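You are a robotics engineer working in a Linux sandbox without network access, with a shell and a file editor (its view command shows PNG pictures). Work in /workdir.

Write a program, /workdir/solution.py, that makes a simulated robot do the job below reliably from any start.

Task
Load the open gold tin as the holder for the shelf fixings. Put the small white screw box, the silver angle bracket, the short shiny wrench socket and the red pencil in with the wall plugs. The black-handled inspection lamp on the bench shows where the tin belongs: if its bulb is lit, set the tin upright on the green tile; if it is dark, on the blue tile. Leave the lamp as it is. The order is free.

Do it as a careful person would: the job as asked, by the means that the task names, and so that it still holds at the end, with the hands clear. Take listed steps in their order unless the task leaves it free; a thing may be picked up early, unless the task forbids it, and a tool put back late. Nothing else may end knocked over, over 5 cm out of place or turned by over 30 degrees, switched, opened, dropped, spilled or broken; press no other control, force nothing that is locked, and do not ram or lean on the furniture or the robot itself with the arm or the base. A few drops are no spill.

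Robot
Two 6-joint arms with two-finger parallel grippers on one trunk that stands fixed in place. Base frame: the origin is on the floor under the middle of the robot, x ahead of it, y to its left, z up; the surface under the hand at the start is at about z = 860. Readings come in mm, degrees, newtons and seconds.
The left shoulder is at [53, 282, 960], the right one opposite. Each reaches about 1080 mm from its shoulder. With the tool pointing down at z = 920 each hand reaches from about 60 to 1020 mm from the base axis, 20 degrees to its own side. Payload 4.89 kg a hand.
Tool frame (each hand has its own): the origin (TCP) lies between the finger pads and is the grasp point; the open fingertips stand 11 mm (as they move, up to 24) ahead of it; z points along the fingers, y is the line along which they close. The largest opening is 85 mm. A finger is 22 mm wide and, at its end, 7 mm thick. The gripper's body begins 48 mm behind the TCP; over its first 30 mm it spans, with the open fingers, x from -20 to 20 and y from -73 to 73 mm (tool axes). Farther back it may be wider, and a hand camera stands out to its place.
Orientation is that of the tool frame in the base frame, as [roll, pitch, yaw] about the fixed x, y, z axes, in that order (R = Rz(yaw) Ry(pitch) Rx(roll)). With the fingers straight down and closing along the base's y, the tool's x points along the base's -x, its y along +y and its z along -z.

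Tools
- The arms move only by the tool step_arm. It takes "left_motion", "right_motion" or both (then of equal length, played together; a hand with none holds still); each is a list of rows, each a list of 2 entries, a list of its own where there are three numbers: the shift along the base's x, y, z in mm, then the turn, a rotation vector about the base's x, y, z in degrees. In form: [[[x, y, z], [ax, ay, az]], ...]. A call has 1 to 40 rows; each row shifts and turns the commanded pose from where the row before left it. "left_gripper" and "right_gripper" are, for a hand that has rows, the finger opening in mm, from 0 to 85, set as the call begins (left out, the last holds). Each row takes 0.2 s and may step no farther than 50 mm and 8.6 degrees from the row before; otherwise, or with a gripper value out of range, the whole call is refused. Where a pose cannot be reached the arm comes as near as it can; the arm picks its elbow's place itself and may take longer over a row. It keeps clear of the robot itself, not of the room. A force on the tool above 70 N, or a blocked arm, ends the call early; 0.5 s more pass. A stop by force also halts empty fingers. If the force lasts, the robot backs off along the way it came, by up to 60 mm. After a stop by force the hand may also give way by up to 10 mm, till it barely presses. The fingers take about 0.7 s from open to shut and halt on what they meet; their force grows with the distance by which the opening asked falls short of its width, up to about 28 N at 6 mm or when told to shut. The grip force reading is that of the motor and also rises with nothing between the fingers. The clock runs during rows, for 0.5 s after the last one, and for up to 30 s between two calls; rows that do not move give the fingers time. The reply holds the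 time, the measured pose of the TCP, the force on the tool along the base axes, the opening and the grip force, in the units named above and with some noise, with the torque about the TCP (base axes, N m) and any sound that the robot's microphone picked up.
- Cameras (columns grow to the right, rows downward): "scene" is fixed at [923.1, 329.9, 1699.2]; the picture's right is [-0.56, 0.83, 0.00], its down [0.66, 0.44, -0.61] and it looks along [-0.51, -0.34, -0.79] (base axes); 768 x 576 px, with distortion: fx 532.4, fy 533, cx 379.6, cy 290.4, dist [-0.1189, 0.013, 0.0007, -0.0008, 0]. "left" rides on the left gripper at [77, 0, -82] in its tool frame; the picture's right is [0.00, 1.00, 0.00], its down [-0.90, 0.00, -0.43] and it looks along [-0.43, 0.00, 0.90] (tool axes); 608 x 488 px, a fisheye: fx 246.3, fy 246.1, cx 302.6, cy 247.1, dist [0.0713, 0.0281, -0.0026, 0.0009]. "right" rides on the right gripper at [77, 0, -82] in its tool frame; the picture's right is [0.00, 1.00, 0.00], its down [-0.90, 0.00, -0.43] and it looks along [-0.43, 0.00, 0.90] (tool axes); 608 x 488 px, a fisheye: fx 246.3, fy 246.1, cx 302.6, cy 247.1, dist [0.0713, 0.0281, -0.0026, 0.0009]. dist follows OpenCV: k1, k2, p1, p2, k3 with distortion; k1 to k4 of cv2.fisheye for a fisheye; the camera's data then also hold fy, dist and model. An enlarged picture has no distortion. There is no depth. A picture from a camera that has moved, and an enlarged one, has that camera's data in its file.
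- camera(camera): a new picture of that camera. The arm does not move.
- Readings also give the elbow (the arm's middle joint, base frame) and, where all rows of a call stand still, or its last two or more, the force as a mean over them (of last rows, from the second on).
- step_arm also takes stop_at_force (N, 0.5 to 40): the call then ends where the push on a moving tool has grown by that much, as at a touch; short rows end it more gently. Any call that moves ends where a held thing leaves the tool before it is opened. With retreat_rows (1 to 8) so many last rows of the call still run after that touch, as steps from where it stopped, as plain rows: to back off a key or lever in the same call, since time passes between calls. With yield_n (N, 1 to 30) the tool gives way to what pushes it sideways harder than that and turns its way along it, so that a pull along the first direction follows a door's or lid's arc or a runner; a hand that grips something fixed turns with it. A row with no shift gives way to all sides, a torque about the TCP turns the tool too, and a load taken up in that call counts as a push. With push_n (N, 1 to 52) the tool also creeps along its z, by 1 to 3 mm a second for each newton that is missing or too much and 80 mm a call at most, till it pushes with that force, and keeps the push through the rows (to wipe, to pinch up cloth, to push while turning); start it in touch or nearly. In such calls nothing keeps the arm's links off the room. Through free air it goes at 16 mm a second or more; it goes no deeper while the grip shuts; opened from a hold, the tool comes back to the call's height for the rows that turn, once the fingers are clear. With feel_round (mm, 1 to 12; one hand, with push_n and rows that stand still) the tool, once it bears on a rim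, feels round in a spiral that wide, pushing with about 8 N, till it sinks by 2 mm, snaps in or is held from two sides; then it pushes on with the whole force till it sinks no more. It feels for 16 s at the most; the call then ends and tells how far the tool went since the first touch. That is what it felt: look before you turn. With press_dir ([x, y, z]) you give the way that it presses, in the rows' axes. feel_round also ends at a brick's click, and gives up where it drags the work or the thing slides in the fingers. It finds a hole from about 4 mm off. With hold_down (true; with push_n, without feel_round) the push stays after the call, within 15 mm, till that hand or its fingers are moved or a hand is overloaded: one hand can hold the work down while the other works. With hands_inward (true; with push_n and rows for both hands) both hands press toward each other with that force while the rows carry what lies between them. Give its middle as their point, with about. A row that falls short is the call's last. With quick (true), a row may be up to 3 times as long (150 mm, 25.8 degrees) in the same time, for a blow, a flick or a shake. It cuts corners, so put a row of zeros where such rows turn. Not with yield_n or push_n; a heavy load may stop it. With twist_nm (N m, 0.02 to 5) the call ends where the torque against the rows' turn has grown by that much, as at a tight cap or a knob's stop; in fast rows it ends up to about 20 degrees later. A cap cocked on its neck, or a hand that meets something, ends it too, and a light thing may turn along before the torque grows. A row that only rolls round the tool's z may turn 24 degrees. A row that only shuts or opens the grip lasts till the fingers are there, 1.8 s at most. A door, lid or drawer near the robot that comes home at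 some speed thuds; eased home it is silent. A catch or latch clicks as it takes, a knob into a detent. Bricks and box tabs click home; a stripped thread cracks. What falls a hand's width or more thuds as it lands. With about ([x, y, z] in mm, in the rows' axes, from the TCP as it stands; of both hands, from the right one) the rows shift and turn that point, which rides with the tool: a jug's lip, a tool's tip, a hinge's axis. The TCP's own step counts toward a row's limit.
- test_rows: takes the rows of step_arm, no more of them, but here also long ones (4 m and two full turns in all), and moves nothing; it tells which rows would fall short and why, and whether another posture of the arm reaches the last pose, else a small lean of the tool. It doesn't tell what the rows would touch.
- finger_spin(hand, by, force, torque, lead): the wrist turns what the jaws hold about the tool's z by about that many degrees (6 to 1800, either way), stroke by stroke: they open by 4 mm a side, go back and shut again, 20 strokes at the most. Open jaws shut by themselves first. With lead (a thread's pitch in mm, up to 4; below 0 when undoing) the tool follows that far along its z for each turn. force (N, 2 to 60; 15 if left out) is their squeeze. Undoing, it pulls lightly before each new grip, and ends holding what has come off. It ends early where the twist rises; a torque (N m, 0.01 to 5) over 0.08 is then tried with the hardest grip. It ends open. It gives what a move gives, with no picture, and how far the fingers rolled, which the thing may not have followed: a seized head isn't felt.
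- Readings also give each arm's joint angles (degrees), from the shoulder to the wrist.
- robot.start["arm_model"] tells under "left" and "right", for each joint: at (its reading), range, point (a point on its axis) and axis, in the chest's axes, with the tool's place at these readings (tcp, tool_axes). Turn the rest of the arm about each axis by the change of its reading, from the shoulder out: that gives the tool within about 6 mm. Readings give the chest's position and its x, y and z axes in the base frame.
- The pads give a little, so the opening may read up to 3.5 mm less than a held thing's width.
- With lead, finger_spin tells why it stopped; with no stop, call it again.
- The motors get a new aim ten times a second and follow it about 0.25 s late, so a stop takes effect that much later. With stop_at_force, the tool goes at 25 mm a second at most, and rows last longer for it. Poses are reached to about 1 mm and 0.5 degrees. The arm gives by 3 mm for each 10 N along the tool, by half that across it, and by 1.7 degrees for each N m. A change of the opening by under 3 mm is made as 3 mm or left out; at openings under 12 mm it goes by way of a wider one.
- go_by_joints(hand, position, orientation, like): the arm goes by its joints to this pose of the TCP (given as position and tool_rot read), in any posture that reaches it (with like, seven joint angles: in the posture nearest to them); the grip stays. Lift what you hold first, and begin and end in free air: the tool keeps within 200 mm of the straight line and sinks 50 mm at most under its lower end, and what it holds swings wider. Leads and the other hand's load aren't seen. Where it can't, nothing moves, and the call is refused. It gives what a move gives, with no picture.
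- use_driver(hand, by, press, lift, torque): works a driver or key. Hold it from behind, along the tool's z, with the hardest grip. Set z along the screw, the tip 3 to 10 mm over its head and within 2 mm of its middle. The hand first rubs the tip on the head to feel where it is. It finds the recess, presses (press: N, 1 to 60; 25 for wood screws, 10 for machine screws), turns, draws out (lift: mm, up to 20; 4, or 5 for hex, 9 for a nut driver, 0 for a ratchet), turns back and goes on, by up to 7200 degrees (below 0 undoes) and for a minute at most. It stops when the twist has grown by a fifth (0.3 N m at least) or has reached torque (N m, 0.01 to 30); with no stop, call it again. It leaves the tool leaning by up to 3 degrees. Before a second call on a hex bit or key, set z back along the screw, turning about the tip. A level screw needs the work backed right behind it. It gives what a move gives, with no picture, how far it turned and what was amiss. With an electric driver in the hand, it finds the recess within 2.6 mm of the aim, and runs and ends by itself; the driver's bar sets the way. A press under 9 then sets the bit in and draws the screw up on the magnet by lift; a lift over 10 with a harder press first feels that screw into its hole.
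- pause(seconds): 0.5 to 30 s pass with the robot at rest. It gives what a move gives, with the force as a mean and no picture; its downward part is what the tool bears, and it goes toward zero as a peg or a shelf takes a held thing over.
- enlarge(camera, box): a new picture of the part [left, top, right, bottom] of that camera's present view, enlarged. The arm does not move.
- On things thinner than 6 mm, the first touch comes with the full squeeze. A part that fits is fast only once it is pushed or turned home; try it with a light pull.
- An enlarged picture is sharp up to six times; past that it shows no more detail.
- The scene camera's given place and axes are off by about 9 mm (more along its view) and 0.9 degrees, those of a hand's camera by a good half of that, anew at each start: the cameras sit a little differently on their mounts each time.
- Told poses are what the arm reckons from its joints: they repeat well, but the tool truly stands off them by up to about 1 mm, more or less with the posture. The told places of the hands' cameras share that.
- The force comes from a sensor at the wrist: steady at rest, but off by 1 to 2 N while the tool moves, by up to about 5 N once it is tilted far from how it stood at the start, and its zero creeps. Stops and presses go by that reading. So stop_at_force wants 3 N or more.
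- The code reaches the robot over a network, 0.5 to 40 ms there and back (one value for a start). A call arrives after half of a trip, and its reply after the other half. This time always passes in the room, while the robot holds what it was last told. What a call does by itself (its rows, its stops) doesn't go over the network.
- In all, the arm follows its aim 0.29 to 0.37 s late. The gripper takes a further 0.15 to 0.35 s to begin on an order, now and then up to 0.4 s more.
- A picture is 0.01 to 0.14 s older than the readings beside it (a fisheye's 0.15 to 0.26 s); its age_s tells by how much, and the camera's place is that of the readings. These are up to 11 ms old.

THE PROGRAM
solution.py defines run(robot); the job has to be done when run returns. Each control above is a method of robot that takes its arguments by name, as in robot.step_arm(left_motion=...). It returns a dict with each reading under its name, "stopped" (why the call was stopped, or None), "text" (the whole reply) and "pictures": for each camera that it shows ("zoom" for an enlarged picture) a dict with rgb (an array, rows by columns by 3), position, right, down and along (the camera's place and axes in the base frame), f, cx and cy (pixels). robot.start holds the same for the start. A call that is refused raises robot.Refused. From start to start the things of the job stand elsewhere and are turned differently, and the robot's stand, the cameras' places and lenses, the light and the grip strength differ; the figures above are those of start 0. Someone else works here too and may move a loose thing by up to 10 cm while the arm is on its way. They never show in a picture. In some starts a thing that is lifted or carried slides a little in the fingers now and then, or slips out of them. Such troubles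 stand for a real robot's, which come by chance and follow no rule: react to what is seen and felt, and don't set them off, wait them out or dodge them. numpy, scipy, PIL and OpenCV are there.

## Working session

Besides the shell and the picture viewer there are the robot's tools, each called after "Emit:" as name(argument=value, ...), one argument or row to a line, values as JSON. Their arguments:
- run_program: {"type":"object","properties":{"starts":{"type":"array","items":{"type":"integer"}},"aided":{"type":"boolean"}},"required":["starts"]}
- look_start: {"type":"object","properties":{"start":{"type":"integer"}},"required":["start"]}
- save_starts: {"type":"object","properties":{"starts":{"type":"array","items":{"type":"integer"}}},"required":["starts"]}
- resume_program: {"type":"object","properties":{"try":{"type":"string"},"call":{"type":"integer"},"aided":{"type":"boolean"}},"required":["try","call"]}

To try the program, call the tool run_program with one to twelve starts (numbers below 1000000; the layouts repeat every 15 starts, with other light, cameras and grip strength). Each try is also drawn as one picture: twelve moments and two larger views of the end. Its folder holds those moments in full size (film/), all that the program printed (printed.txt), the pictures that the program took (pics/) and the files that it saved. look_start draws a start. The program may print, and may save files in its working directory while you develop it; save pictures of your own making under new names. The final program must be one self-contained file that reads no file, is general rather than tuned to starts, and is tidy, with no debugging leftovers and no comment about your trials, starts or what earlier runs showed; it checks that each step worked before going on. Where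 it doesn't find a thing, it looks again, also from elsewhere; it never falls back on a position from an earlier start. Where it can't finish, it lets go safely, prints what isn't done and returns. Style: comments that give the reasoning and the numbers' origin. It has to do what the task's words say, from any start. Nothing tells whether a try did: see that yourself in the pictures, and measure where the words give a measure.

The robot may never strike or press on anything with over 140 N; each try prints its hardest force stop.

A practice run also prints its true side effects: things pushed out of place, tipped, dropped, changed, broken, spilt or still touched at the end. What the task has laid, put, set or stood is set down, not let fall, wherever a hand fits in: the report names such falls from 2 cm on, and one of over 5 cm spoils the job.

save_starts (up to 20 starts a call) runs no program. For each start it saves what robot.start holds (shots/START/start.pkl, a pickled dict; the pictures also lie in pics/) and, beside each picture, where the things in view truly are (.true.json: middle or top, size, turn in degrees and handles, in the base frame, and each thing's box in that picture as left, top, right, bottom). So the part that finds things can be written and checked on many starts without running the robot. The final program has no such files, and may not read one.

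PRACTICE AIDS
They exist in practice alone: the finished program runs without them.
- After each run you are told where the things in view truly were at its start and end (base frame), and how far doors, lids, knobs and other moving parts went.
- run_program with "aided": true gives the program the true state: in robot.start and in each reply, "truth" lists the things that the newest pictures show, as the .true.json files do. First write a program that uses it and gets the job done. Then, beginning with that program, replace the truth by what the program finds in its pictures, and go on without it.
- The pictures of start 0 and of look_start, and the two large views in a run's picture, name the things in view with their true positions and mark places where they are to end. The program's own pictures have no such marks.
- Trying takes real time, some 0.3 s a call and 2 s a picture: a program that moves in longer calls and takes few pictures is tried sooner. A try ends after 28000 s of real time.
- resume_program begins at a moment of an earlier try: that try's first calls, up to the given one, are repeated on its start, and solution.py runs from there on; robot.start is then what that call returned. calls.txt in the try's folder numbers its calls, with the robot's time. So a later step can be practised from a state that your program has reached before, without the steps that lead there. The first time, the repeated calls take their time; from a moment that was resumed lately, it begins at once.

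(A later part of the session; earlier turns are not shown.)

```bash
cd /workdir/dev; cat src/2_shapes.py
```

```text
# ---------------------------------------------------------------- shapes and finding them

def prism(outline, bottom, top, spacing, crease):
    """A convex solid as (corners, edge pieces). A piece is its middle, its vector, the
    normals of the faces to its left and right, and `crease`: how plainly it shows when
    it is not on the silhouette."""
    up = np.array([0, 0, 1.0])
    sides = np.roll(outline, -1) - outline
    normals = spatial(-1j * sides / abs(sides), 0)
    pieces = []
    for i, (corner, side) in enumerate(zip(outline, sides)):
        low, high = (spatial(corner + np.array([0, side]), height) for height in (bottom, top))
        for (start, end), left, right, weight in (
                (high, up, normals[i], crease),
                (low, normals[i], -up, crease),
                ((low[0], high[0]), normals[i - 1], normals[i], crease if len(outline) == 4 else 0)):
            count = max(1, round(np.linalg.norm(end - start) / spacing))
            vector = (end - start) / count
            pieces += [[start + (k + 0.5) * vector, vector, left, right, [weight] * 3] for k in range(count)]
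    return np.concatenate([spatial(outline, bottom), spatial(outline, top)]), np.array(pieces)


def bore(radius, length):
    """The two mouths of a hole, each seen only from its own end."""
    corners, pieces = prism(radius * circle(16), 0, length, length, 1)
    pieces = pieces[pieces[:, 1, 2] == 0]
    pieces[:, 2] = pieces[:, 3] = spatial(0j, np.sign(pieces[:, 0, 2] - length / 2))
    return corners, pieces


def top_face(outline, height):
    """A solid of which only the outline of its top is matched."""
    return prism(outline, 0, height, 10, 0)[0], prism(outline, height - 0.1, height, 10, 0)[1]


def tin_outline(half, degrees=np.arange(0, 360, 7.5)):
    """The tin's rounded square, which a superellipse of exponent 3.2 fits."""
    ray = unit(degrees)
    return half * ray / (abs(ray.real) ** 3.2 + abs(ray.imag) ** 3.2) ** (1 / 3.2)


@dataclass(frozen=True)
class Hold:
    """A way to grip a shape from above, in the shape's own frame."""
    at: complex     # place of the TCP
    heading: float  # the fingers close across this direction
    width: float    # of what is then between them
    tips: float     # height of the fingertips over the shape's foot
    cost: float = 0  # how many mm of free room it takes to make up for a poorer grip


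class Shape:
    """A thing in one way of resting, with the origin under the middle of its bounds.

    mark: a point that shows `colour` from every side, as does all within `core` of it.
    period: the turn after which it looks the same. slack: how coarsely it is searched.
    tipped: the turn about x and y that brings `parts` into this way of resting.
    """

    def __init__(self, colour, parts, mark, core, period, slack, holds=(), tipped=(0, 0)):
        self.colour, self.core, self.period, self.slack, self.holds = colour, core, period, slack, holds
        self.tipped = tipped
        turn = Rotation.from_euler("xy", tipped, degrees=True).as_matrix().T
        corners = np.concatenate([corners for corners, _ in parts]) @ turn
        shift = -spatial(flat(corners.min(0) + corners.max(0)) / 2, corners[:, 2].min())
        self.height = np.ptp(corners[:, 2])
        self.radius = abs(flat(corners + shift)).max()
        self.blocks = [corners @ turn + shift for corners, _ in parts]
        self.mark = np.array(mark) @ turn + shift
        pieces = np.concatenate([pieces for _, pieces in parts])
        self.points = pieces[:, 0] @ turn + shift
        self.vectors, self.left, self.right = (pieces[:, k] @ turn for k in (1, 2, 3))
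        self.crease = pieces[:, 4, 0]


def make_shapes():
    """Each thing at its measured size: first as it normally stands, then as it may land."""
    tin = [top_face(tin_outline(TIN_HALF), TIN_HEIGHT)]  # its outside mirrors the bench
    tin_holds = []
    for angle in np.arange(0, 360, 45.0):  # pinched between a flat's middle and a corner, it swivels
        before, at, after = tin_outline(TIN_HALF - TIN_WALL / 2, angle + np.array([-5, 0, 5]))
        tin_holds.append(Hold(at, bearing(after - before), TIN_WALL, TIN_HEIGHT - 30, angle % 90 / 6))

    box = [prism(rectangle(55, 60), 0, 52, 9, 0.5)]
    box_holds = [Hold(along * unit(heading), heading, 60, tips, abs(along) / 3 + (tips - 24) / 4)
                 for heading in (0, 90) for along in (0, -10, 10) for tips in (24, 35)]

    socket = [prism(13 * circle(16), 0, 36, 9, 0.7), bore(9.5, 36)]
    slim_socket = [prism(10.5 * circle(16), 0, 36, 9, 0.7), bore(9.5, 36)]  # lying, its flanks mirror the bench
    socket_holds = [Hold(0, heading, 26, tips, (tips - 16) / 2) for heading in range(0, 180, 15) for tips in (16, 24)]
    lying_holds = ([Hold(along, 0, 26, 3, abs(along) / 3) for along in (0, -8, 8, -16, 16)]
                   + [Hold(1j * across, 90, 36, 3, 3 + abs(across) / 2) for across in (0, -8, 8)])

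    legs = [prism(rectangle(37.5, 18) + 21.25, 0, 2.5, 6, 0), prism(rectangle(2.5, 18) + 1.25, 0, 40, 6, 0)]
    bracket = [(corners, pieces[np.hypot(pieces[:, 0, 0], pieces[:, 0, 2]) > 4])  # the fold is no outline
               for corners, pieces in legs]
    leg_holds = [Hold(at, heading, 2.5, 3, along / 3) for along in (3, 12, 20)
                 for at, heading in ((along - 18.75j, 0), (1j * along - 18.75, 90))]

    pencil = [prism(rectangle(150, 14), 0, 7, 7, 0)]
    pencil_holds = [Hold(along, 0, 14, 1.5, (along / 16) ** 2) for along in range(-48, 49, 8)]

    # Only a tile's glazed top has its colour, and only the lamp's handle is matched.
    tile = [top_face(rectangle(TILE_SIDE, TILE_SIDE), TILE_HEIGHT)]
    corners, pieces = prism(14 * circle(16), 0, 100, 8, 0)
    lamp = [(corners, pieces[pieces[:, 0, 2] < 99]), (prism(45 * circle(16), 100, 260, 99, 0)[0], pieces[:0])]

    return {
        "tin": [Shape("gold", tin, (0, 0, 70), 68, 90, 7, tin_holds)],
        "screw box": [Shape("white", box, (0, 0, 48), 15, 180, 4, box_holds)],
        "socket": [
            Shape("steel", socket, (0, 0, 36), 4, 1, 2, socket_holds),
            Shape("steel", slim_socket, (0, 0, 18), 6, 180, 2.5, lying_holds, (0, 90))],
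        "bracket": [
            Shape("steel", bracket, (20, 0, 2), 4, 360, 2.5,
                  [Hold(-15, 0, 18, 14), Hold(-18.75, 90, 2.5, 16, 4), Hold(-18.75, 90, 2.5, 28, 7)]),
            Shape("steel", bracket, (2, 0, 2), 1, 360, 2.5, leg_holds, (-90, 0)),
            Shape("steel", bracket, (2, 0, 2), 4, 180, 2.5, [Hold(0, 0, 18, 8)], (0, 135))],
        "pencil": [
            Shape("red", pencil, (0, 0, 7), 2, 180, 4, pencil_holds),
            Shape("red", pencil, (0, 7, 3.5), 1, 180, 3, [replace(hold, width=7) for hold in pencil_holds], (90, 0))],
        "green tile": [Shape("green", tile, (0, 0, 7), 68, 90, 7)],
        "blue tile": [Shape("blue", tile, (0, 0, 7), 68, 90, 7)],
        "lamp": [Shape("black", lamp, (0, 0, 50), 5, 1, 4)]}


SHAPES = make_shapes()


@dataclass
class Pose:
    shape: Shape
    xy: complex
    yaw: float
    lift: float = 0.0   # height of its foot
    score: float = 0.0  # how well the pictures agree: about 0 by chance, 1 at best

    def placed(self, points):
        return spatial(self.xy + unit(self.yaw) * flat(points), self.lift + points[:, 2])

    def blocks(self):
        return [self.placed(block) for block in self.shape.blocks]

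    def carried(self, start, end, turn, rise=0):
        """This pose after what bears it has gone from `start` to `end`, turning by `turn`."""
        return replace(self, xy=end + (self.xy - start) * unit(turn), yaw=self.yaw + turn, lift=self.lift + rise)

    def shift_from(self, other):
        """About how far its outline lies from that of another pose of the thing."""
        if self.shape is not other.shape:
            return np.inf
        turn = np.radians(wrap(self.yaw - other.yaw, self.shape.period))
        return abs(self.xy - other.xy) + 0.5 * abs(turn) * min(self.shape.radius, 50)


def match(shape, views, xy, yaw, lift, slack):
    """Score many poses at once: half by edges that run along the shape's visible edges,
    half by its colour lying inside the silhouette and not outside."""
    xy, yaw, lift = np.broadcast_arrays(xy, yaw, lift)
    total, weights = np.zeros(len(xy)), np.full(len(xy), 1e-12)
    for view in views:
        near = np.flatnonzero(view.near(xy))
        if not len(near):
            continue
        turn = unit(yaw[near, None])
        away = (xy[near, None] - view.foot) / turn + flat(shape.points)
        depth = np.maximum(view.height - lift[near, None] - shape.points[:, 2], 5)
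        left, right = (n[:, 2] * depth > n[:, 0] * away.real + n[:, 1] * away.imag for n in (shape.left, shape.right))
        pose, piece = np.nonzero((left != right) | (left & (shape.crease > 0)))
        inside = left[pose, piece].astype(int) - right[pose, piece]  # the solid's side; 0 on a crease
        slope = away[pose, piece] * turn[pose, 0] / depth[pose, piece]
        place = view.foot + slope * view.height
        vector = turn[pose, 0] * flat(shape.vectors)[piece] + slope * shape.vectors[piece, 2]
        length = abs(vector) + 1e-9
        cell = view.index(place)
        seen = view.seen[cell]
        edge = -(view.edges(slack)[cell] * (vector.conj() / length) ** 2).real
        inward = 1j * inside * vector / length * max(slack, 1.5 * view.cell)
        colour = view.colour(shape.colour)
        step = (colour[view.index(place + inward)].astype(int) - colour[view.index(place - inward)]) / 255
        score = 0
        for value, weight in ((edge, length * np.where(inside, 1, shape.crease[piece])), (step, length * abs(inside))):
            whole, visible, agreed = (np.bincount(pose, w, len(near))
                                      for w in (weight, weight * seen, weight * seen * value))
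            whole = whole + 1e-9
            score = score + 0.5 * agreed / np.maximum(visible, 0.6 * whole)  # a mere scrap counts for less
        trust = (visible / whole) ** 2 / (view.cell * (1 + (abs(xy[near] - view.foot) / view.height) ** 2))
        total[near] += trust * score
        weights[near] += trust
    return total / weights


def refine(pose, views, slack, free_height=False):
    """Climb to the best pose nearby, in ever finer steps."""
    ways = (0, -1, 1)
    moves = np.array(list(itertools.product(ways, ways, ways, ways if free_height else (0,))))
    while True:
        for step in (slack / 2, slack / 4):
            for _ in range(6):
                # A change of height follows the line of sight, or the outline would be lost at once.
                sight = (views[0].foot - pose.xy) / max(views[0].height - pose.lift - pose.shape.mark[2], 40)
                xy = pose.xy + step * (flat(moves) + moves[:, 3] * sight)
                yaw = pose.yaw + moves[:, 2] * np.degrees(step / min(pose.shape.radius, 50))
                lift = pose.lift + moves[:, 3] * step
                scores = match(pose.shape, views, xy, yaw, lift, slack)
                best = scores.argmax()
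                pose = Pose(pose.shape, xy[best], yaw[best], lift[best], scores[best])
                if best == 0:
                    break
        if slack <= 1.5:
            return pose
        slack = max(slack / 2, 1.5)


def search(shape, views, spots, lift=0, keep=4):
    """The few best poses of a shape whose mark lies on one of the spots."""
    height = lift + shape.mark[2]
    coloured = share_of(shape.colour, views, spots[:, None] + shape.core * circle(12 if shape.core > 20 else 4), height)
    spots, coloured = spots[coloured > 0.25], coloured[coloured > 0.25]
    if not len(spots):
        return []
    # Spots in a wide patch of the colour are the first to be passed over.
    around = share_of(shape.colour, views, spots[:, None] + (1.2 * shape.radius + 8) * circle(18), height)
    spots = spots[np.argsort(2 * around - coloured)[:600]]
    turns = int(np.ceil(shape.period / np.degrees(2 * shape.slack / shape.radius)))
    rough = []
    for yaw in np.arange(turns) * shape.period / turns:
        xy = spots - unit(yaw) * flat(shape.mark)
        scores = match(shape, views, xy, yaw, lift, shape.slack)
        rough += [Pose(shape, xy[i], yaw, lift, scores[i]) for i in np.argsort(-scores)[:30 + 200 // turns]]
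    found = []
    while rough and len(found) < keep:
        best = max(rough, key=lambda pose: pose.score)
        found.append(refine(best, views, shape.slack))
        rough = [p for p in rough if abs(p.xy - best.xy) > 15 or abs(wrap(p.yaw - best.yaw, shape.period)) > 50]
    return found


def crowding(pose, views, tiles):
    """The share of a band around the thing that is neither bench nor tile. It tells a
    small steel part from a cap, button or corner of some larger tool."""
    other = count = 0
    for view in views:
        if view.near(pose.xy):
            band = view.silhouette(pose.blocks(), 12) & ~view.silhouette(pose.blocks(), 4) & view.seen
            band[:view.index(np.complex128(view.front + 3))[0]] = False
            band &= ~view.silhouette([tile.blocks()[0] for tile in tiles], 3)
            other, count = other + (1 - view.colour("wood")[band] / 255).sum(), count + band.sum()
    return other / max(count, 1)


def pose_in_tin(name, view, tin):
    """The best pose of a thing that has fallen onto the wall plugs, any way up."""
    view.maps["white"] = view.colour("steel")  # in the tin's shade the box looks grey too
    poses = [pose for shape in SHAPES[name]
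             for pose in search(shape, [view], tin.xy + unit(tin.yaw) * lattice(75, shape.slack),
                                tin.lift + TIN_FLOOR + PLUG_HEIGHT)
             if abs(pose.xy - tin.xy) < 80 and pose.score > 0.3]
    return max(poses, key=lambda pose: pose.score, default=None)


def slide_in_hand(pose, view, heading):
    """How far a held thing lies along the pads from where it is expected."""
    slides = np.arange(-40, 41) * pose.shape.radius / 40
    scores = match(pose.shape, [view], pose.xy + slides * unit(heading), pose.yaw, pose.lift, 5)
    best = np.argmax(scores - abs(slides) / 1000)
    return slides[best] if scores[best] > 0.4 else 0


def covered_tile(tile, views):
    """The pose of a tile of which only some corners show: the square that covers most of
    its colour and least wood, and in doubt the one nearest to where it was. Even a tin
    that stands square on it leaves 350 mm2 of the corners free."""
    grid = Grid(tile.xy + rectangle(460, 460), 2)
    places = grid.places()
    glaze, wood = (grid.cell ** 2 * share_of(colour, views, places[..., None], TILE_HEIGHT)
                   for colour in (tile.shape.colour, "wood"))
    shift = abs(places - tile.xy)
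    fits = []
    for turn in range(-45, 45, 3):
        # Its outline is known to about 3 mm: wood that near to it does not count.
        whole, inner = (Grid(rectangle(216, 216), grid.cell).cover([unit(tile.yaw + turn) * rectangle(side, side)])
                        [:-1, :-1].astype(float) for side in (TILE_SIDE, TILE_SIDE - 8))
        area = (cv2.filter2D(glaze, -1, whole) - cv2.filter2D(wood, -1, inner) - shift - abs(turn)) * (shift < 115)
        fits.append((area.max(), replace(tile, xy=places.flat[area.argmax()], yaw=tile.yaw + turn)))
    area, pose = max(fits, key=lambda fit: fit[0])
    return pose if area > 60 else None


def newcomer(before, tin_before, after, tin_after):
    """The middle of the largest patch in the tin that differs between two views, if it is
    as large as the bracket seen edge on. Shifts of up to 2 mm are not counted."""
    grid = Grid(tin_outline(TIN_HALF), 1)
    turns = unit(tin_before.yaw + np.array([0, wrap(tin_after.yaw - tin_before.yaw, 90)]))
    old, new = (tones(view.camera.sample(spatial(tin.xy + turn * grid.places(), tin.lift + 15))[0])
                for view, tin, turn in zip((before, after), (tin_before, tin_after), turns))
    inside = grid.cover([tin_outline(TIN_HALF)])
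    changed, window = False, np.ones((5, 5))
    for was, now in zip(old[1:], new[1:]):  # not the brightness, which the arm's shadow changes
        now = now - np.median((now - was)[inside])
        changed = changed | (now > cv2.dilate(was, window) + 0.25) | (now < cv2.erode(was, window) - 0.25)
    _, _, stats, middles = cv2.connectedComponentsWithStats((changed & inside).astype(np.uint8))
    areas = stats[1:, cv2.CC_STAT_AREA]
    if areas.max(initial=0) < 80:
        return None
    column, row = middles[1 + areas.argmax()]
    return tin_after.xy + turns[1] * (grid.origin + complex(row, column))
```

```bash
cd /workdir/dev; cat src/3_plan.py
```

```text
# ---------------------------------------------------------------- room for the hand

ARM_BASE = {"left": 60 + 420j, "right": 60 - 420j}  # the first joints' axes, from arm_model
SKIM = 18  # a low carry: over a tile, even if the thing slides down a little


def tip_length(opening):
    """How far the fingertips stand ahead of the TCP: they swing on 57 mm links, from
    11 mm when wide open to 24 mm."""
    return min(24.0, np.sqrt(57 ** 2 - (opening / 2 - 5) ** 2) - 32)


def finger_sections(opening):
    """A finger from the tip up: height over the TCP, half its width, and its inner and
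    outer face. Pad and body are as the task gives them, the knuckle as it measures."""
    tip, pad = -tip_length(opening), opening / 2
    return np.array([(tip, 11, pad, pad + 7), (tip + 6, 11, pad, pad + 14), (tip + 40, 11, pad, pad + 14),
                     (tip + 48, 12, pad, pad + 32), (48, 17, 0, max(52, pad + 34)), (78, 20, 0, 73)])


def hand_blocks(opening):
    """The fingers as convex blocks: x away from the camera, y along the closing, z up."""
    sections = finger_sections(opening)
    return [np.array([[x, side * y, z] for z, half, *faces in pair for x in (-half, half) for y in faces])
            for side in (1, -1) for pair in zip(sections, sections[1:])]


def hand_points(opening):
    """Points on the outside of the hand, in the same frame."""
    sections = finger_sections(opening)
    points = []
    for z in np.concatenate([sections[:2, 0], np.arange(sections[2, 0], 79, 4)]):
        half, inner, outer = (np.interp(z, sections[:, 0], sections[:, k]) for k in (1, 2, 3))
        faces = (inner, outer) if z == sections[0, 0] else (outer,)
        points += [[x, side * y, z] for x in (-half, 0, half) for y in faces for side in (1, -1)]
    # The camera's housing, and the block opposite it.
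    points += [[x, y, 76] for x in (-100, -70, 62) for y in (-18, 18)]
    return np.array(points)


def arm_bearing(hand, xy):
    """The direction of the arm's plane, which passes 134 mm beside the TCP."""
    offset = xy - ARM_BASE[hand]
    return bearing(offset) + np.sign(ARM_BASE[hand].imag) * np.degrees(np.arcsin(134 / np.maximum(abs(offset), 135)))


def wrist_allows(hand, xy, heading):
    """The last joint turns 175 degrees either way from the arm's plane."""
    return abs(wrap(heading - arm_bearing(hand, xy))) < 160


class Obstacle:
    """An area of the bench that is taken up to some height."""

    def __init__(self, grid, mask, top):
        outside, inside = (cv2.distanceTransform(m.astype(np.uint8), cv2.DIST_L2, 5) for m in (~mask, mask))
        self.grid, self.top = grid, top
        self.distance = np.clip(outside - inside, -999, 999) * grid.cell

    @classmethod
    def of(cls, pose, margin=0):
        grid = Grid(pose.xy + (2 * pose.shape.radius + 80) * rectangle(1, 1), 1)
        mask = grid.cover([flat(block) for block in pose.blocks()], margin)
        return cls(grid, mask, pose.lift + pose.shape.height + margin)

    @classmethod
    def wall(cls, tin):
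        """All but the inside of the tin, less 3 mm for the error of its outline."""
        grid = Grid(tin.xy + rectangle(400, 400), 1)
        inside = grid.cover([tin.xy + unit(tin.yaw) * tin_outline(TIN_HALF - TIN_WALL - 3)])
        return cls(grid, ~inside, tin.lift + TIN_HEIGHT)


def clearance(obstacles, points, xy, heading, height):
    """The least level distance from the points to any obstacle, with their origin at each xy."""
    xy = np.asarray(xy)
    least = np.full(xy.shape, 40.0)
    for obstacle in obstacles:
        low = points[points[:, 2] + height < obstacle.top + 2]
        if len(low):
            cell = obstacle.grid.index(xy[..., None] + unit(heading) * flat(low))
            least = np.minimum(least, obstacle.distance[cell].min(-1))
    return least


def clutter(view, known):
    """What a view from above shows besides the known things. Some of it has the colour
    of the bench, so sharp strong edges count too; shadows and grain are softer. Its
    height is not known: it is taken to reach the knuckles."""
    light, warm, yellow = tones(view.rgb)
    window = np.ones((1 + 2 * round(1.5 / view.cell),) * 2)
    mask = (warm < -0.03) | (warm > 0.42) | (yellow > 0.62)
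    for tone, jump in ((light, 0.27), (yellow, 0.2)):
        mask |= cv2.morphologyEx(blur(tone, 1), cv2.MORPH_GRADIENT, window) > jump
    mask &= view.without(known).seen & (view.places().real > view.front + 4)
    mask = cv2.morphologyEx(mask.astype(np.uint8), cv2.MORPH_OPEN, np.ones((3, 3)))
    _, labels, stats, _ = cv2.connectedComponentsWithStats(mask)
    large = stats[:, cv2.CC_STAT_AREA] * view.cell ** 2 > 130  # mm2: more than a knot or a paint spot
    return Obstacle(view, (mask > 0) & large[labels], 36)


def plugs(view, tin, thing):
    """The wall plugs around a thing in the tin."""
    grid, top = Grid(tin.xy + rectangle(260, 260), 1), tin.lift + TIN_FLOOR + PLUG_HEIGHT
    return Obstacle(grid, share_of("red", [view.without([thing])], grid.places()[..., None], top) > 0.5, top - 2)


def worth(room, enough):
    """What free room is worth: the first 3 mm, the error of a sighting, count most."""
    return np.minimum(room, enough) + 3 * np.minimum(room, 3)


@dataclass
class Grasp:
    xy: complex    # of the lower part of the pads, 16 mm ahead of the TCP
    heading: float
    tilt: float    # about the line along which the fingers close
    height: float  # of the TCP
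    opening: float
    width: float
    pose: Pose     # of the thing

    def tcp(self):
        return self.xy + 16 * np.sin(np.radians(self.tilt)) * unit(self.heading)

    def room(self, obstacles, shift=0):
        points = Rotation.from_euler("y", self.tilt, degrees=True).apply(hand_points(self.opening))
        return clearance(obstacles, points, self.tcp() + shift, self.heading, self.height)


def grasps_of(pose, hand, gaps, tilts=(0,)):
    """Each way for this hand to grip the thing, with its cost. A narrower gap between
    pad and thing leaves less for errors."""
    for hold, flip, gap, tilt in itertools.product(pose.shape.holds, (0, 180), gaps, tilts):
        xy, heading = pose.xy + unit(pose.yaw) * hold.at, pose.yaw + hold.heading + flip
        if wrist_allows(hand, xy, heading):
            grasp = Grasp(xy, heading, tilt, pose.lift + hold.tips + tip_length(hold.width),
                          max(hold.width + 2 * gap, 13), hold.width, pose)
            yield grasp, hold.cost + 25 / gap + abs(tilt) + abs(wrap(heading - arm_bearing(hand, xy))) / 200


def repeats(grasp, failed):
    return sum(abs(grasp.xy - other.xy) < 12 and abs(wrap(grasp.heading - other.heading)) < 25 for other in failed)


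def plan_grasp(pose, hand, solid, unknown, failed, tilts=(0,)):
    """The grasp with the most room, unlike those that have failed."""
    options = []
    for grasp, cost in grasps_of(pose, hand, (12, 8, 5, 3), tilts):
        # Up to 22 mm from the fingers, unknown things may still meet the knuckles.
        value = 2 * worth(grasp.room(solid), 10) + 0.8 * worth(grasp.room(unknown), 22)
        options.append((value - cost - 12 * repeats(grasp, failed), grasp))
    return max(options, key=lambda option: option[0])[1]


def plan_draw(pose, views, solid):
    """A shift of 45 mm, more across a long thing than along it, toward bare bench."""
    shifts = 45 * unit(pose.yaw + np.array([60, 90, 120, -60, -90, -120]))
    bare = share_of("wood", views, (pose.xy + shifts)[:, None] + unit(pose.yaw) * lattice(70, 5))
    room = clearance(solid, pose.shape.points, pose.xy + shifts, pose.yaw, pose.lift)
    return shifts[np.argmax(100 * bare + worth(room, 40))]


def plan_retreat(grasp, front, obstacles):
    """A free, straight shift that takes a held thing from near the bench's edge to where a
    fall would not lose it: a dropped part tumbles for up to 100 mm."""
    thing = grasp.pose.carried(grasp.xy, 0, -grasp.heading, -grasp.height)
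    points = np.concatenate([thing.placed(thing.shape.points), hand_points(grasp.width)])
    shifts = unit(np.arange(-70, 71, 10))[:, None] * np.arange(0, 161, 5)
    room = clearance(obstacles, points, grasp.xy + shifts, grasp.heading, grasp.height + SKIM)
    free = np.minimum.accumulate(room, axis=1) >= min(room[0, 0] - 1, 12)
    value = np.minimum((grasp.pose.xy + shifts).real - front, 130) - abs(shifts) / 5
    return shifts[free][value[free].argmax()]


def plan_tin_grasp(tin, goal, hand, contents, solid, failed):
    """Where to pinch the tin's wall: clear of its contents and, for the least torque,
    near the screw box, which is half of the load."""
    inside = [Obstacle.of(pose, 3) for pose in contents.values()]
    load = contents.get("screw box", tin).xy
    options = []
    for grasp, cost in grasps_of(tin, hand, (9, 6)):
        room = min(grasp.room(inside + solid), grasp.room(solid, goal - tin.xy))
        # From the wall that faces the tile, the camera sees the tile during the carry.
        facing = np.cos(np.radians(bearing(goal - tin.xy) - bearing(grasp.xy - tin.xy)))
        if wrist_allows(hand, grasp.xy + goal - tin.xy, grasp.heading):
            value = worth(room, 6) + 3 * facing - abs(grasp.xy - load) / 15
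            options.append((value - cost - 12 * repeats(grasp, failed), grasp))
    return max(options, key=lambda option: option[0])[1]


def plan_place(held, hand, heading_now, opening, tin, contents, view, failed):
    """The place and heading of the TCP that set a held thing into the tin. `held` is
    its pose in the hand's frame, `opening` that of the fingers as they let go, `view`
    the last look into the tin, `failed` the places where it came to rest too high."""
    wall = [Obstacle.wall(tin)]
    pencil = [Obstacle.of(pose, 2) for name, pose in contents.items() if name == "pencil"]
    others = [Obstacle.of(pose, 2) for name, pose in contents.items() if name != "pencil"]
    # Shrunken copies of the outline fill its underside.
    thing = held.placed(np.concatenate([held.shape.points * [k, k, 1] for k in (1, 2 / 3, 1 / 3)]))
    points = np.concatenate([thing, hand_points(opening)])
    sole = flat(thing[thing[:, 2] < held.lift + 14])
    small, long = held.shape.radius < 32, held.shape.radius > 50
    # A thing too wide to stand between the wall plugs comes to rest on them.
    height = tin.lift + TIN_FLOOR - held.lift + (0 if small else 6)
    middles = tin.xy + unit(tin.yaw) * lattice(66, 3)
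    options = []
    for heading in tin.yaw - held.yaw + np.arange(0, 360, 15):
        xy = middles - unit(heading) * held.xy
        where = points, xy, heading, height
        value = (1.5 * worth(clearance(wall, *where), 20 if long else 3 if small else 8)
                 + worth(clearance(others, *where), 5 if small else 15)
                 + (20 if small else 4) * ramp(clearance(pencil, *where), -3, 3)
                 - 25 * sum(ramp(abs(middles - place), 50, 10) for place in failed)
                 - abs(wrap(heading - heading_now)) / 120
                 - 1000 * ~wrist_allows(hand, xy, heading))
        if small:  # it keeps to the side, for the box's sake, and off the plugs, where it would topple
            red = share_of("red", [view], xy[:, None] + unit(heading) * sole, tin.lift + PLUG_HEIGHT)
            value += abs(middles - tin.xy) / 20 - 12 * ramp(red, 0, 0.04) - 15 * red
        options.append((value.max(), xy[value.argmax()], heading))
    return max(options, key=lambda option: option[0])[1:]
```

```bash
cd /workdir/dev; cat src/4_job.py
```

```text
# ---------------------------------------------------------------- the arms

LOOK_HEIGHT = 185    # of the TCP, to look and to travel: the fingers pass over all in the work area
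CAMERA_BEHIND = 77   # the camera's distance from the tool's axis, from the task
PARKED = {"left": 400 + 480j, "right": 400 - 480j}  # before its own shoulder, out of the other's way
HIGH = 290           # of the TCP: the fingers pass over the lamp, which is 258 tall
WORK_DEPTH = 430     # from the bench's front edge; the lamp and the tall tools stand behind that
STILL = [[0, 0, 0], [0, 0, 0]]


class Setback(Exception):
    """A step did not work, and may be tried again."""


class Slipped(Setback):
    """The held thing left the fingers."""


class Hopeless(Setback):
    """Trying again at once would not help."""


class Arm:
    """One arm. Its heading is the way from its camera to its fingers, seen from above."""

    def __init__(self, robot, side):
        self.robot, self.side = robot, side
        self.mount = np.zeros(6)
        self.holding = None  # the grasp by which it took what it holds
        self.unreached = []  # places that it could not get to
        self.read(robot.start)

    def read(self, reply):
        position = np.array(reply[self.side + "_position"])
        self.xy, self.height = flat(position), position[2] - BENCH
        self.frame = (Rotation.from_euler("xyz", reply[self.side + "_tool_rot"], degrees=True)
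                      * Rotation.from_euler("y", 180, degrees=True))
        self.heading, self.tilt, _ = self.frame.as_euler("ZYX", degrees=True)
        self.width = reply[self.side + "_width"]

    def step(self, rows, opening=None, **options):
        """Play rows; true if the call was stopped early."""
        if opening is not None:
            options[self.side + "_gripper"] = float(min(opening, 85))
        reply = self.robot.step_arm(**{self.side + "_motion": rows}, **options)
        self.read(reply)
        # Empty fingers shut to 0; the thinnest thing held is 2.5 mm.
        if self.holding and (self.width < 1 or "left the tool" in (reply["stopped"] or "")):
            self.holding = None
            raise Slipped("it slipped out of the fingers")
        return bool(reply["stopped"])

    def rows_to(self, xy, height, heading, tilt, pace):
        """A straight line, turning the way round that the last joint allows."""
        start, end = (arm_bearing(self.side, place) + wrap(angle - arm_bearing(self.side, place))
                      for place, angle in ((self.xy, self.heading), (xy, heading)))
        shift = spatial(xy - self.xy, height - self.height)
        count = 1 + int(max(np.linalg.norm(shift) / pace, np.hypot(end - start, tilt - self.tilt) / 7.5))
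        angles = np.linspace([start, self.tilt], [end, tilt], count + 1)[1:]
        frames = [self.frame, *Rotation.from_euler("ZY", angles, degrees=True)]
        return [[(shift / count).tolist(), (after * before.inv()).as_rotvec(degrees=True).tolist()]
                for before, after in zip(frames, frames[1:])]

    def move(self, xy, height, heading=None, tilt=0, opening=None, touch=None):
        """Go there. With `touch` (N) the move is slow and ends at that force, which is
        told by returning true; otherwise not arriving is a setback."""
        heading = self.heading if heading is None else heading
        pace = 10 if touch else 28 if self.holding else 45  # mm a row
        # Two still rows let the arm, which lags by a third of a second, settle for a picture.
        rows = self.rows_to(xy, height, heading, tilt, pace) + [STILL] * 2
        options = {"stop_at_force": touch} if touch else {}
        stopped = any(self.step(rows[i:i + 40], opening, **options) for i in range(0, len(rows), 40))
        if stopped and touch:
            return True
        if np.hypot(abs(self.xy - xy), self.height - height) > 6 or abs(wrap(self.heading - heading)) > 4:
            self.unreached.append(xy)
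            raise Setback(f"the {self.side} arm could not get there")
        return False

    def grip(self, grasp):
        """Shut the fingers; true if they hold something of the expected width."""
        self.step([STILL], opening=0)
        # The box may lie with its 52 mm side across the fingers; the pads give by up to 3.5.
        if max(0.85 * grasp.width - 3.5, 1) < self.width < grasp.width + 6:
            self.holding = grasp
            return True
        self.release(grasp.opening)
        return False

    def release(self, opening):
        self.holding = None
        self.step([STILL], opening=opening)

    def put_back(self):
        """Set what is held down where it was taken from, which is known to be free."""
        if self.holding:
            grasp = self.holding
            with contextlib.suppress(Setback):
                self.rise(grasp.height + 110 if abs(self.xy - grasp.xy) > 10 else 0)
                self.move(grasp.xy, self.height, grasp.heading)
            with contextlib.suppress(Setback):
                if self.holding:
                    self.move(self.xy, grasp.height - 1, touch=8)
            self.release(grasp.opening)

    def rise(self, height=LOOK_HEIGHT):
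        if self.height < height - 10:
            self.step(self.rows_to(self.xy, height, self.heading, 0, 30))

    def park(self):
        if abs(self.xy - PARKED[self.side]) > 20:
            self.rise()
            self.move(PARKED[self.side], HIGH, 0)

    def strain(self, places):
        """How ill this arm is suited to work at all these places. It works best about
        480 mm from its base, in the middle of its span."""
        return (max(abs(abs(xy - ARM_BASE[self.side]) - 480) for xy in places)
                + 100 * sum(any(abs(xy - spot) < 130 for xy in places) for spot in self.unreached))

    def within_reach(self, xy):
        """The nearest place at which this arm can hold its hand high."""
        offset = xy - ARM_BASE[self.side]
        return ARM_BASE[self.side] + offset / abs(offset) * np.clip(abs(offset), 260, 790)

    def blocks(self):
        return [self.frame.apply(block) + spatial(self.xy, self.height) for block in hand_blocks(self.width)]

    def camera(self):
        return Camera(self.robot.camera(camera=self.side)["pictures"][self.side], self.mount)

    def enlarged(self, camera, points):
        """An enlarged picture of these points; `camera` is a picture from the present pose."""
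        pixels = camera.project(points)
        low = np.clip(pixels.min(0), 0, camera.size - 61)
        high = np.clip(pixels.max(0), low + 60, camera.size - 1)
        reply = self.robot.enlarge(camera=self.side, box=[int(value) for value in (*low, *high)])
        return Camera(reply["pictures"]["zoom"], self.mount)


# ---------------------------------------------------------------- the job

# The pencil needs the tin's whole diagonal, so it goes first. The box nearly reaches the
# rim and would be in the hand's way, so it goes last.
FIXINGS = ("pencil", "bracket", "socket", "screw box")
TILES = ("green tile", "blue tile")

# Place, height and heading of each survey picture. Together they cover what the arms can
# reach of the bench; the two turned ones of each hand are needed for the calibration.
SURVEY = {
    "left": ((690 + 180j, 270, 0), (420 + 200j, 270, 0), (500 + 200j, 220, 80), (500 + 50j, 220, -80)),
    "right": ((570 - 230j, 300, 0), (380 - 250j, 270, 0), (430 - 300j, 220, -80), (430 - 130j, 220, 80))}

TRIES = 10     # for each step
LIKELY = 0.35  # a score from afar that is worth a close look
SURE = 0.45    # from close by the right thing scores 0.55 to 0.95, and others about 0.3 at most


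class Job:
    def __init__(self, robot):
        self.robot = robot
        self.arms = {side: Arm(robot, side) for side in ("left", "right")}
        self.front = 0        # x of the bench's front edge
        self.overview = []    # the views of the last survey
        self.backdrop = []    # those of the first, without the things of the job
        self.known = {}       # last seen poses of what stands on the bench
        self.contents = {}    # poses of what has been put into the tin
        self.lifted = {}      # where things were last held
        self.upset = set()    # things that may lie any way up
        self.fallen = set()   # contents that fell into the tin and have yet to be set down
        self.tin_view = None  # the last look into the tin
        self.last_check = ()  # the same, with an empty hand, and the tin's pose in it
        self.failed = []      # grasps that did not work
        self.tile = None      # name of the tile that the lamp asks for
        self.delivered = False

    # ---- looking

    def take(self, side):
        """Give the bench to one arm."""
        for arm in self.arms.values():
            if arm.side != side:
                arm.park()
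        return self.arms[side]

    def arm_for(self, *places):
        return self.take(min(self.arms, key=lambda side: self.arms[side].strain(places)))

    def view(self, arm):
        return View(arm.camera(), arm.blocks(), self.front)

    def tour(self, side, offset=0):
        arm = self.take(side)
        arm.rise(HIGH)
        views = []
        for xy, height, heading in SURVEY[side]:
            arm.move(xy + offset, height, heading, opening=85)
            views.append(self.view(arm))
        return views

    def first_survey(self):
        first = {side: View(Camera(self.robot.start["pictures"][side], arm.mount), arm.blocks(), 0)
                 for side, arm in self.arms.items() if side in self.robot.start.get("pictures", {})}
        views = []
        for side, arm in self.arms.items():
            tour = self.tour(side)
            arm.mount = calibrate(tour + [first[side]] if side in first else tour)
            views += [View(Camera(view.camera.picture, arm.mount), view.hand, 0) for view in tour]
        self.front = bench_front(views)
        self.overview = [View(view.camera, view.hand, self.front) for view in views]
        # Large things first: what they hide must not count against the small ones.
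        for name in ("tin", "lamp", *TILES, "screw box", "pencil", "bracket", "socket"):
            for pose in self.sightings(name, self.overview)[:1]:
                self.known[name] = pose
        self.backdrop = [view.without(self.known.values(), 8) for view in self.overview]

    def survey_again(self, offset):
        self.overview = self.tour("left", offset) + self.tour("right", offset)

    def others(self, name, names=None):
        return [pose for key, pose in self.known.items() if key != name and (names is None or key in names)]

    def sightings(self, name, views, centre=550, span=550, least=LIKELY):
        """Poses of a thing in these views, within `span` of `centre`: the best first, and
        only one for each place."""
        views = [view.without(self.others(name, ("tin", "lamp"))) for view in views]
        tiles = self.others(name, TILES) if name not in TILES else []
        if SHAPES[name][0].colour == "steel":
            views = [view.without_borders(tiles) for view in views]
        poses = []
        for shape in SHAPES[name] if name in self.upset else SHAPES[name][:1]:
            spots = centre + lattice(span, 1.5 * shape.slack)
            depth = 750 if name == "lamp" else 580  # the bench's depth; its back is full of tools
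            spots = spots[(spots.real > self.front - 10) & (spots.real < self.front + depth)]
            if name in self.lifted and shape.colour == "steel":  # it is not what stood there before
                spots = spots[share_of("other", self.backdrop, spots[:, None] + 8 * circle(6), 8) < 0.55]
            poses += search(shape, views, spots, keep=6 if shape.colour == "steel" else 3)
        for i, pose in enumerate(poses):
            if any(abs(spatial((pose.xy - tile.xy) / unit(tile.yaw), 0)).max() < TILE_SIDE / 2 for tile in tiles):
                poses[i] = pose = refine(replace(pose, lift=TILE_HEIGHT), views, 4)
            if pose.shape.colour == "steel":
                pose.score -= 0.7 * max(0, crowding(pose, views, tiles) - 0.1)
        best = []
        for pose in sorted(poses, key=lambda pose: -pose.score):
            if pose.score > least and all(abs(pose.xy - other.xy) > 45 for other in best):
                best.append(pose)
        return best

    def hover(self, arm, xy, height, heading, opening):
        """Bring an empty hand over a place. Behind the work area it keeps high."""
        leaves, enters = (place.real > self.front + WORK_DEPTH for place in (arm.xy, xy))
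        arm.rise(HIGH if leaves or enters else LOOK_HEIGHT)
        if leaves or enters:
            arm.move(xy, HIGH, heading, opening=opening)
        if not enters:
            arm.move(xy, height, heading, opening=opening)

    def look_over(self, arm, xy):
        """A view with the camera over this place."""
        self.hover(arm, arm.within_reach(xy + CAMERA_BEHIND), LOOK_HEIGHT, 0, 85)
        return self.view(arm)

    def look_closely(self, name, xy, goal=None, span=170):
        """Seek a thing around xy from above; it may have been moved by 100 mm, or have
        bounced. Gives (arm, pose, view), with the arm that is best placed to take it on
        to `goal`, or None."""
        steel = SHAPES[name][0].colour == "steel"
        arm = self.arm_for(xy, xy if goal is None else goal)
        # From straight above, the upright leg of the bracket would hardly show.
        view = self.look_over(arm, xy - 45 * steel)
        poses = self.sightings(name, [view], xy, span, 0.25)[:3]
        if poses and abs(poses[0].xy - xy) < 60:
            pose = poses.pop(0)
            if name in FIXINGS:
                surroundings = spatial(pose.xy + (0.6 * pose.shape.radius + 55) * circle(12), 15)
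                view = View(arm.enlarged(view.camera, surroundings), arm.blocks(), self.front)
                pose = next(iter(self.sightings(name, [view], pose.xy, 40)), None)
            # The two steel parts fit each other's outlines fairly well, but their own better.
            rivals = {"bracket", "socket"} - {name, *self.contents} if steel else ()
            if pose and pose.score > SURE and not any(
                    self.sightings(rival, [view], pose.xy, 20, pose.score) for rival in rivals):
                self.remember(name, pose)
                return arm, pose, view
        for pose in poses if span > 40 else ():
            found = pose.score > LIKELY and self.look_closely(name, pose.xy, goal, 40)
            if found:
                return found
        return None

    def places_to_seek(self, name):
        """Where the thing was last; then where two new surveys, from other places, suggest."""
        last = self.known[name].xy if name in self.known else self.lifted.get(name)
        if last is not None:
            yield last
        self.upset.add(name)
        area = () if last is None else (last, 350)  # it may have rolled, and been moved as well
        for offset in (30 - 40j, -50 + 60j):
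< truncated lines 298-302 >
...y

    def find(self, name, goal=None):
        for xy in self.places_to_seek(name):
            found = self.look_closely(name, xy, goal)
            if found:
                return found
        raise Hopeless(f"the {name} is not to be seen")

    def remember(self, name, pose):
        before = self.known.get(name)
        if name == "tin" and before:
            turn = wrap(pose.yaw - before.yaw, 90)
            self.contents = {key: thing.carried(before.xy, pose.xy, turn, pose.lift - before.lift)
                             for key, thing in self.contents.items()}
        self.known[name] = pose

    def read_lamp(self):
        """Look at the bulb from the side until two views agree. The hand is tilted and
        opened, so that it does not hide the bulb."""
        verdicts = []
        for count, heading in enumerate((0, 15, -15, 8, -8)):
            if count > len(verdicts):
                self.survey_again(4j * heading)
            for lamp in self.sightings("lamp", self.overview)[:2]:
                stand = lamp.xy - 280 * unit(heading)
                arm = self.arm_for(stand)
                arm.move(arm.within_reach(stand), HIGH, heading, tilt=-35, opening=85)
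                around = spatial(lamp.xy + 110 * circle(8)[:, None], np.array([90, 280])).reshape(-1, 3)
                lit = bulb_is_lit(arm.enlarged(arm.camera(), around), lamp.xy)
                if lit in verdicts:
                    self.known["lamp"] = lamp
                    self.tile = "green tile" if lit else "blue tile"
                    print(f"The lamp is {'lit' if lit else 'dark'}: the tin belongs on the {self.tile}.")
                    return
                if lit is not None:
                    verdicts.append(lit)
                    break
        raise Hopeless("the lamp is not to be seen")

    def look_into_tin(self):
        """Find the tin; tell where something new lies in it, if anything does."""
        _, tin, self.tin_view = self.find("tin")
        before, self.last_check = self.last_check, (self.tin_view, tin)
        return newcomer(*before, *self.last_check) if before else None

    def find_tile(self):
        """Find the tile. If the tin is on it, its corners show only from outside."""
        tile, tin = self.known.get(self.tile), self.known["tin"]
        if tile and abs(tile.xy - tin.xy) < 170:
            arm = self.arm_for(tile.xy)
            views = [self.look_over(arm, tin.xy + 110 * side) for side in unit(tile.yaw + 45) * circle(4)]
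            tin = self.find("tin")[1]
            tile = covered_tile(tile, [view.without([tin], 0) for view in views])
            if tile:
                self.known[self.tile] = tile
                return tile
        return self.find(self.tile, tin.xy)[1]

    # ---- handling

    def solids(self, name):
        return [Obstacle.of(pose) for pose in self.others(name)]

    def failed_on(self, pose):
        """The grasps that have failed since the thing has lain like this."""
        return [grasp for grasp in self.failed if grasp.pose.shift_from(pose) < 8]

    def reach_down(self, arm, name, grasp):
        """Lower the open fingers around a thing, looking once more from just above it."""
        pose = grasp.pose
        found_twice = bool(self.failed_on(pose))
        self.failed.append(grasp)  # until it has worked
        above = max(pose.lift + pose.shape.height + 40, 115)
        self.hover(arm, grasp.xy, max(above, 150), grasp.heading, max(grasp.opening, 50))
        if arm.move(grasp.tcp(), above, grasp.heading, grasp.tilt, touch=8):
            raise Setback("something is in the hand's way")
        view = self.view(arm)
        if name in self.fallen:  # the wall may hide it, but it stays with the tin
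            pose = self.known["tin"]
        else:
            view = view.without(self.others(name, ("tin",)))
        now = refine(pose, [view], 3)
        if now.score < 0.2 or not found_twice and (now.score < 0.3 or now.shift_from(pose) > 5):
            raise Setback("it is not where it was")
        arm.step([STILL], opening=grasp.opening)
        if arm.move(grasp.tcp(), grasp.height, grasp.heading, grasp.tilt, touch=6):
            if arm.height > grasp.height + 12:
                raise Setback("the fingers met something on the way down")
            arm.move(arm.xy, arm.height + 0.5, tilt=grasp.tilt)
        if not arm.grip(grasp):
            raise Setback("the fingers did not close on it")
        self.failed.pop()

    def draw_out(self, arm, name):
        """Draw the pencil away from what leaves the knuckles no room. Both fingertips press
        on its back, so that the hand is at its narrowest and the pencil cannot swivel."""
        pose = self.known[name]
        shift = plan_draw(pose, self.overview, self.solids(name))
        heading = min(pose.yaw + 90, pose.yaw - 90, key=lambda angle: abs(wrap(angle - arm_bearing(arm.side, pose.xy))))
        start = pose.xy + 6 * shift / abs(shift)  # a finger is 8 mm wider than the pencil
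        self.hover(arm, start, 150, heading, 50)
        on_top = pose.lift + pose.shape.height + tip_length(50)
        if arm.move(start, on_top - 5, touch=4) and arm.height < on_top + 4:
            arm.step([STILL] * 4 + arm.rows_to(arm.xy + shift, arm.height, arm.heading, 0, 5), push_n=7)

    def put_in(self, arm, held):
        """Carry a fixing over the tin, lower it until it rests, and let go. `held` is its
        pose in the hand's frame; its pose in the tin is returned."""
        opening = max(arm.width + 8, 13)
        # High enough to clear the rim even if it has slid down to the fingertips.
        over = self.known["tin"].lift + TIN_HEIGHT + 8 + tip_length(arm.width) + max(held.shape.height, 20)
        arm.move(arm.xy, over)
        perches = []  # place and hand height wherever it came to rest too high
        for _ in range(7):
            tin = self.known["tin"]
            xy, heading = plan_place(held, arm.side, arm.heading, opening, tin, self.contents, self.tin_view,
                                     [place for place, _ in perches])
            arm.move(xy, over, heading)
            view, thing = self.view(arm), held.carried(0, arm.xy, arm.heading, arm.height)
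            seen = self.sightings("tin", [view.without([thing])], tin.xy, 150)
            if not seen:
                self.tin_view = None
                raise Setback("the tin is not where it was")
            self.remember("tin", seen[0])
            # Steel mirrors the tin and cannot be measured here, but it is small and has room.
            slide = 0 if held.shape.colour == "steel" else slide_in_hand(thing, view, heading)
            if seen[0].shift_from(tin) > 6 or abs(slide) > 5:
                self.tin_view, held = view.without([thing]), replace(held, xy=held.xy + slide)
                continue
            on_floor = tin.lift + TIN_FLOOR - held.lift
            arm.move(xy + (seen[0].xy - tin.xy) / 2, on_floor - 3, heading, touch=4)
            # Wall plugs with the pencil on them are 15 mm high. Any higher, it is perched,
            # unless it rested just as high elsewhere: then it has slid down in the fingers.
            rest = arm.height - on_floor
            slid = any(abs(height - arm.height) < 12 and abs(place - thing.xy) > 35 for place, height in perches)
            if rest < (46 if slid else 20):
                arm.release(opening)
                return held.carried(0, arm.xy, arm.heading, arm.height)
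            perches.append((thing.xy, arm.height))
            arm.move(arm.xy, over)
        raise Setback("no free place was found in the tin")

    def pick_from_bench(self, name):
        """Grip a fixing. Gives the arm, and the shift that would take it clear of the edge."""
        if not self.tin_view:
            self.look_into_tin()
        arm, pose, view = self.find(name, self.known["tin"].xy)
        if name == "pencil" and self.failed_on(pose):
            self.draw_out(arm, name)
            arm, pose, view = self.find(name, self.known["tin"].xy)
        solid, unknown = self.solids(name), [clutter(view, self.known.values())]
        grasp = plan_grasp(pose, arm.side, solid, unknown, self.failed_on(pose))
        self.reach_down(arm, name, grasp)
        del self.known[name]
        return arm, plan_retreat(grasp, self.front, solid + unknown)

    def pick_from_tin(self, name):
        """Grip a fixing that has fallen into the tin, so as to set it down properly."""
        arm, tin, view = self.find("tin")
        view = View(arm.enlarged(view.camera, tin.blocks()[0]), arm.blocks(), self.front)
        pose = pose_in_tin(name, view, tin)
        if not pose:
            del self.contents[name]
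            self.fallen.remove(name)
            raise Setback("it is not in the tin after all")
        self.contents[name], failed = pose, self.failed_on(pose)
        # Its height does not show from above: every other try reaches down between the plugs.
        pose.lift -= len(failed) % 2 * PLUG_HEIGHT
        solid = [Obstacle.wall(tin), plugs(view, tin, pose)]
        others = [Obstacle.of(other) for key, other in self.contents.items() if key != name]
        grasp = plan_grasp(pose, arm.side, solid, others, failed, tilts=(0, -25, 25))  # to lean away from the wall
        if grasp.room(solid[:1]) < -10:
            raise Hopeless("the hand does not fit between it and the wall")
        self.reach_down(arm, name, grasp)
        del self.contents[name]
        self.tin_view = view.without([pose])
        return arm, 0

    def load(self, name):
        """Put one fixing into the tin and see that it is there."""
        from_tin = name in self.fallen
        arm, retreat = self.pick_from_tin(name) if from_tin else self.pick_from_bench(name)
        grasp = arm.holding
        held = grasp.pose.carried(grasp.xy, 0, -grasp.heading, -arm.height)
        self.lifted[name] = grasp.pose.xy
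        self.upset.add(name)
        self.fallen.discard(name)
        try:
            if retreat:
                arm.move(grasp.xy, grasp.height + SKIM)
                arm.move(grasp.xy + retreat, grasp.height + SKIM)
            laid = self.put_in(arm, held)
        except Slipped as slip:
            print(f"{name}: {slip}.")
            laid = None
        except Setback:
            if not from_tin:
                raise
            arm.put_back()
            laid = grasp.pose
        left_at = self.lifted[name] = arm.xy
        was_at, without_it = self.known["tin"].xy, self.last_check
        # The hand goes on for up to 80 mm after a slip.
        new = self.look_into_tin() if abs(left_at - was_at) < TIN_HALF + 90 else None
        if new is None:
            raise Setback("it is not in the tin")
        tin = self.known["tin"]
        # A tin that was moved or knocked looks different even without it: see that it is not beside it.
        if (not laid or abs(tin.xy - was_at) > 10) and self.look_closely(name, left_at, tin.xy):
            raise Setback("it is beside the tin")
        as_laid = laid and abs(laid.xy - new) < max(30, laid.shape.radius)
        self.contents[name] = laid if as_laid else replace(laid or grasp.pose, xy=new, lift=tin.lift + 13)
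        if not laid:
            self.fallen.add(name)
            self.tin_view, self.last_check = None, without_it
            raise Setback("it fell into the tin")

    def carry_tin(self, arm, grasp, tin, tile):
        """Carry the pinched tin over the tile and lower it until the tile bears it."""
        # It can slide 30 mm down the fingers before it falls, and must still clear the tile.
        height = grasp.height - tin.lift + 45
        arm.move(grasp.xy, height)
        way = tile.xy - tin.xy
        if abs(way) > 170:  # a last look at the tile before the tin hides it
            arm.move(grasp.xy + way * (1 - 170 / abs(way)), height)
            view = self.view(arm).without([tin.carried(grasp.xy, arm.xy, 0, rise) for rise in (10, 45)])
            seen = covered_tile(tile, [view])
            if seen and abs(seen.xy - tile.xy) > 12:
                tile = self.known[self.tile] = seen
        arm.move(grasp.xy + tile.xy - tin.xy, height)
        # The loaded tin weighs 5.5 N: with 8 N more on the hand it stands flat.
        arm.move(arm.xy, grasp.height - tin.lift - 1, touch=8)
        arm.release(grasp.opening)

    def deliver(self):
        """Set the tin on the middle of the tile and see that it is there."""
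        if not self.tin_view:
            self.look_into_tin()
        tile = self.find_tile()
        arm, tin, _ = self.find("tin", tile.xy)
        grasp = plan_tin_grasp(tin, tile.xy, arm.side, self.contents, self.solids("tin"), self.failed_on(tin))
        self.tin_view = None
        self.reach_down(arm, "tin", grasp)
        try:
            self.carry_tin(arm, grasp, tin, tile)
        finally:
            self.remember("tin", tin.carried(grasp.xy, arm.xy, 0))
        tile = self.find_tile()
        off = abs(tile.xy - self.known["tin"].xy)
        if off > 15:
            raise Setback(f"it stands {off:.0f} mm off the middle of the tile")
        self.delivered = True

    # ---- the whole job

    def let_go(self):
        for arm in self.arms.values():
            with contextlib.suppress(self.robot.Refused):
                arm.put_back()
                arm.rise()

    def attempt(self, name, step, *arguments):
        """Try a step until it works. Each try starts with a fresh look."""
        for _ in range(TRIES):
            try:
                return step(*arguments)
            except (Setback, self.robot.Refused) as setback:
                print(f"{name}: {setback}.")
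                self.let_go()
                if isinstance(setback, Hopeless):
                    return

    def left_to_do(self):
        left = [f"the {name} is not in the tin" for name in FIXINGS if name not in self.contents]
        left += [f"the {name} lies in the tin as it fell" for name in sorted(self.fallen)]
        return left + ([] if self.delivered else [f"the tin is not on the {self.tile or 'right tile'}"])

    def do(self):
        self.first_survey()
        self.attempt("lamp", self.read_lamp)
        # What lay too close to the tin to be gripped is free once the tin has gone.
        for _ in range(2):
            for name in FIXINGS:
                if name not in self.contents:
                    self.attempt(name, self.load, name)
            if self.tile and not self.delivered:
                self.attempt("tin", self.deliver)


def run(robot):
    job = Job(robot)
    try:
        job.do()
    except (Setback, robot.Refused) as setback:
        print(f"Stopped: {setback}.")
    finally:
        job.let_go()
        for arm in job.arms.values():
            with contextlib.suppress(Setback, robot.Refused):
                arm.park()
        left = job.left_to_do()
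        print("Not done: " + "; ".join(left) + "." if left else f"Done: the loaded tin stands on the {job.tile}.")
```

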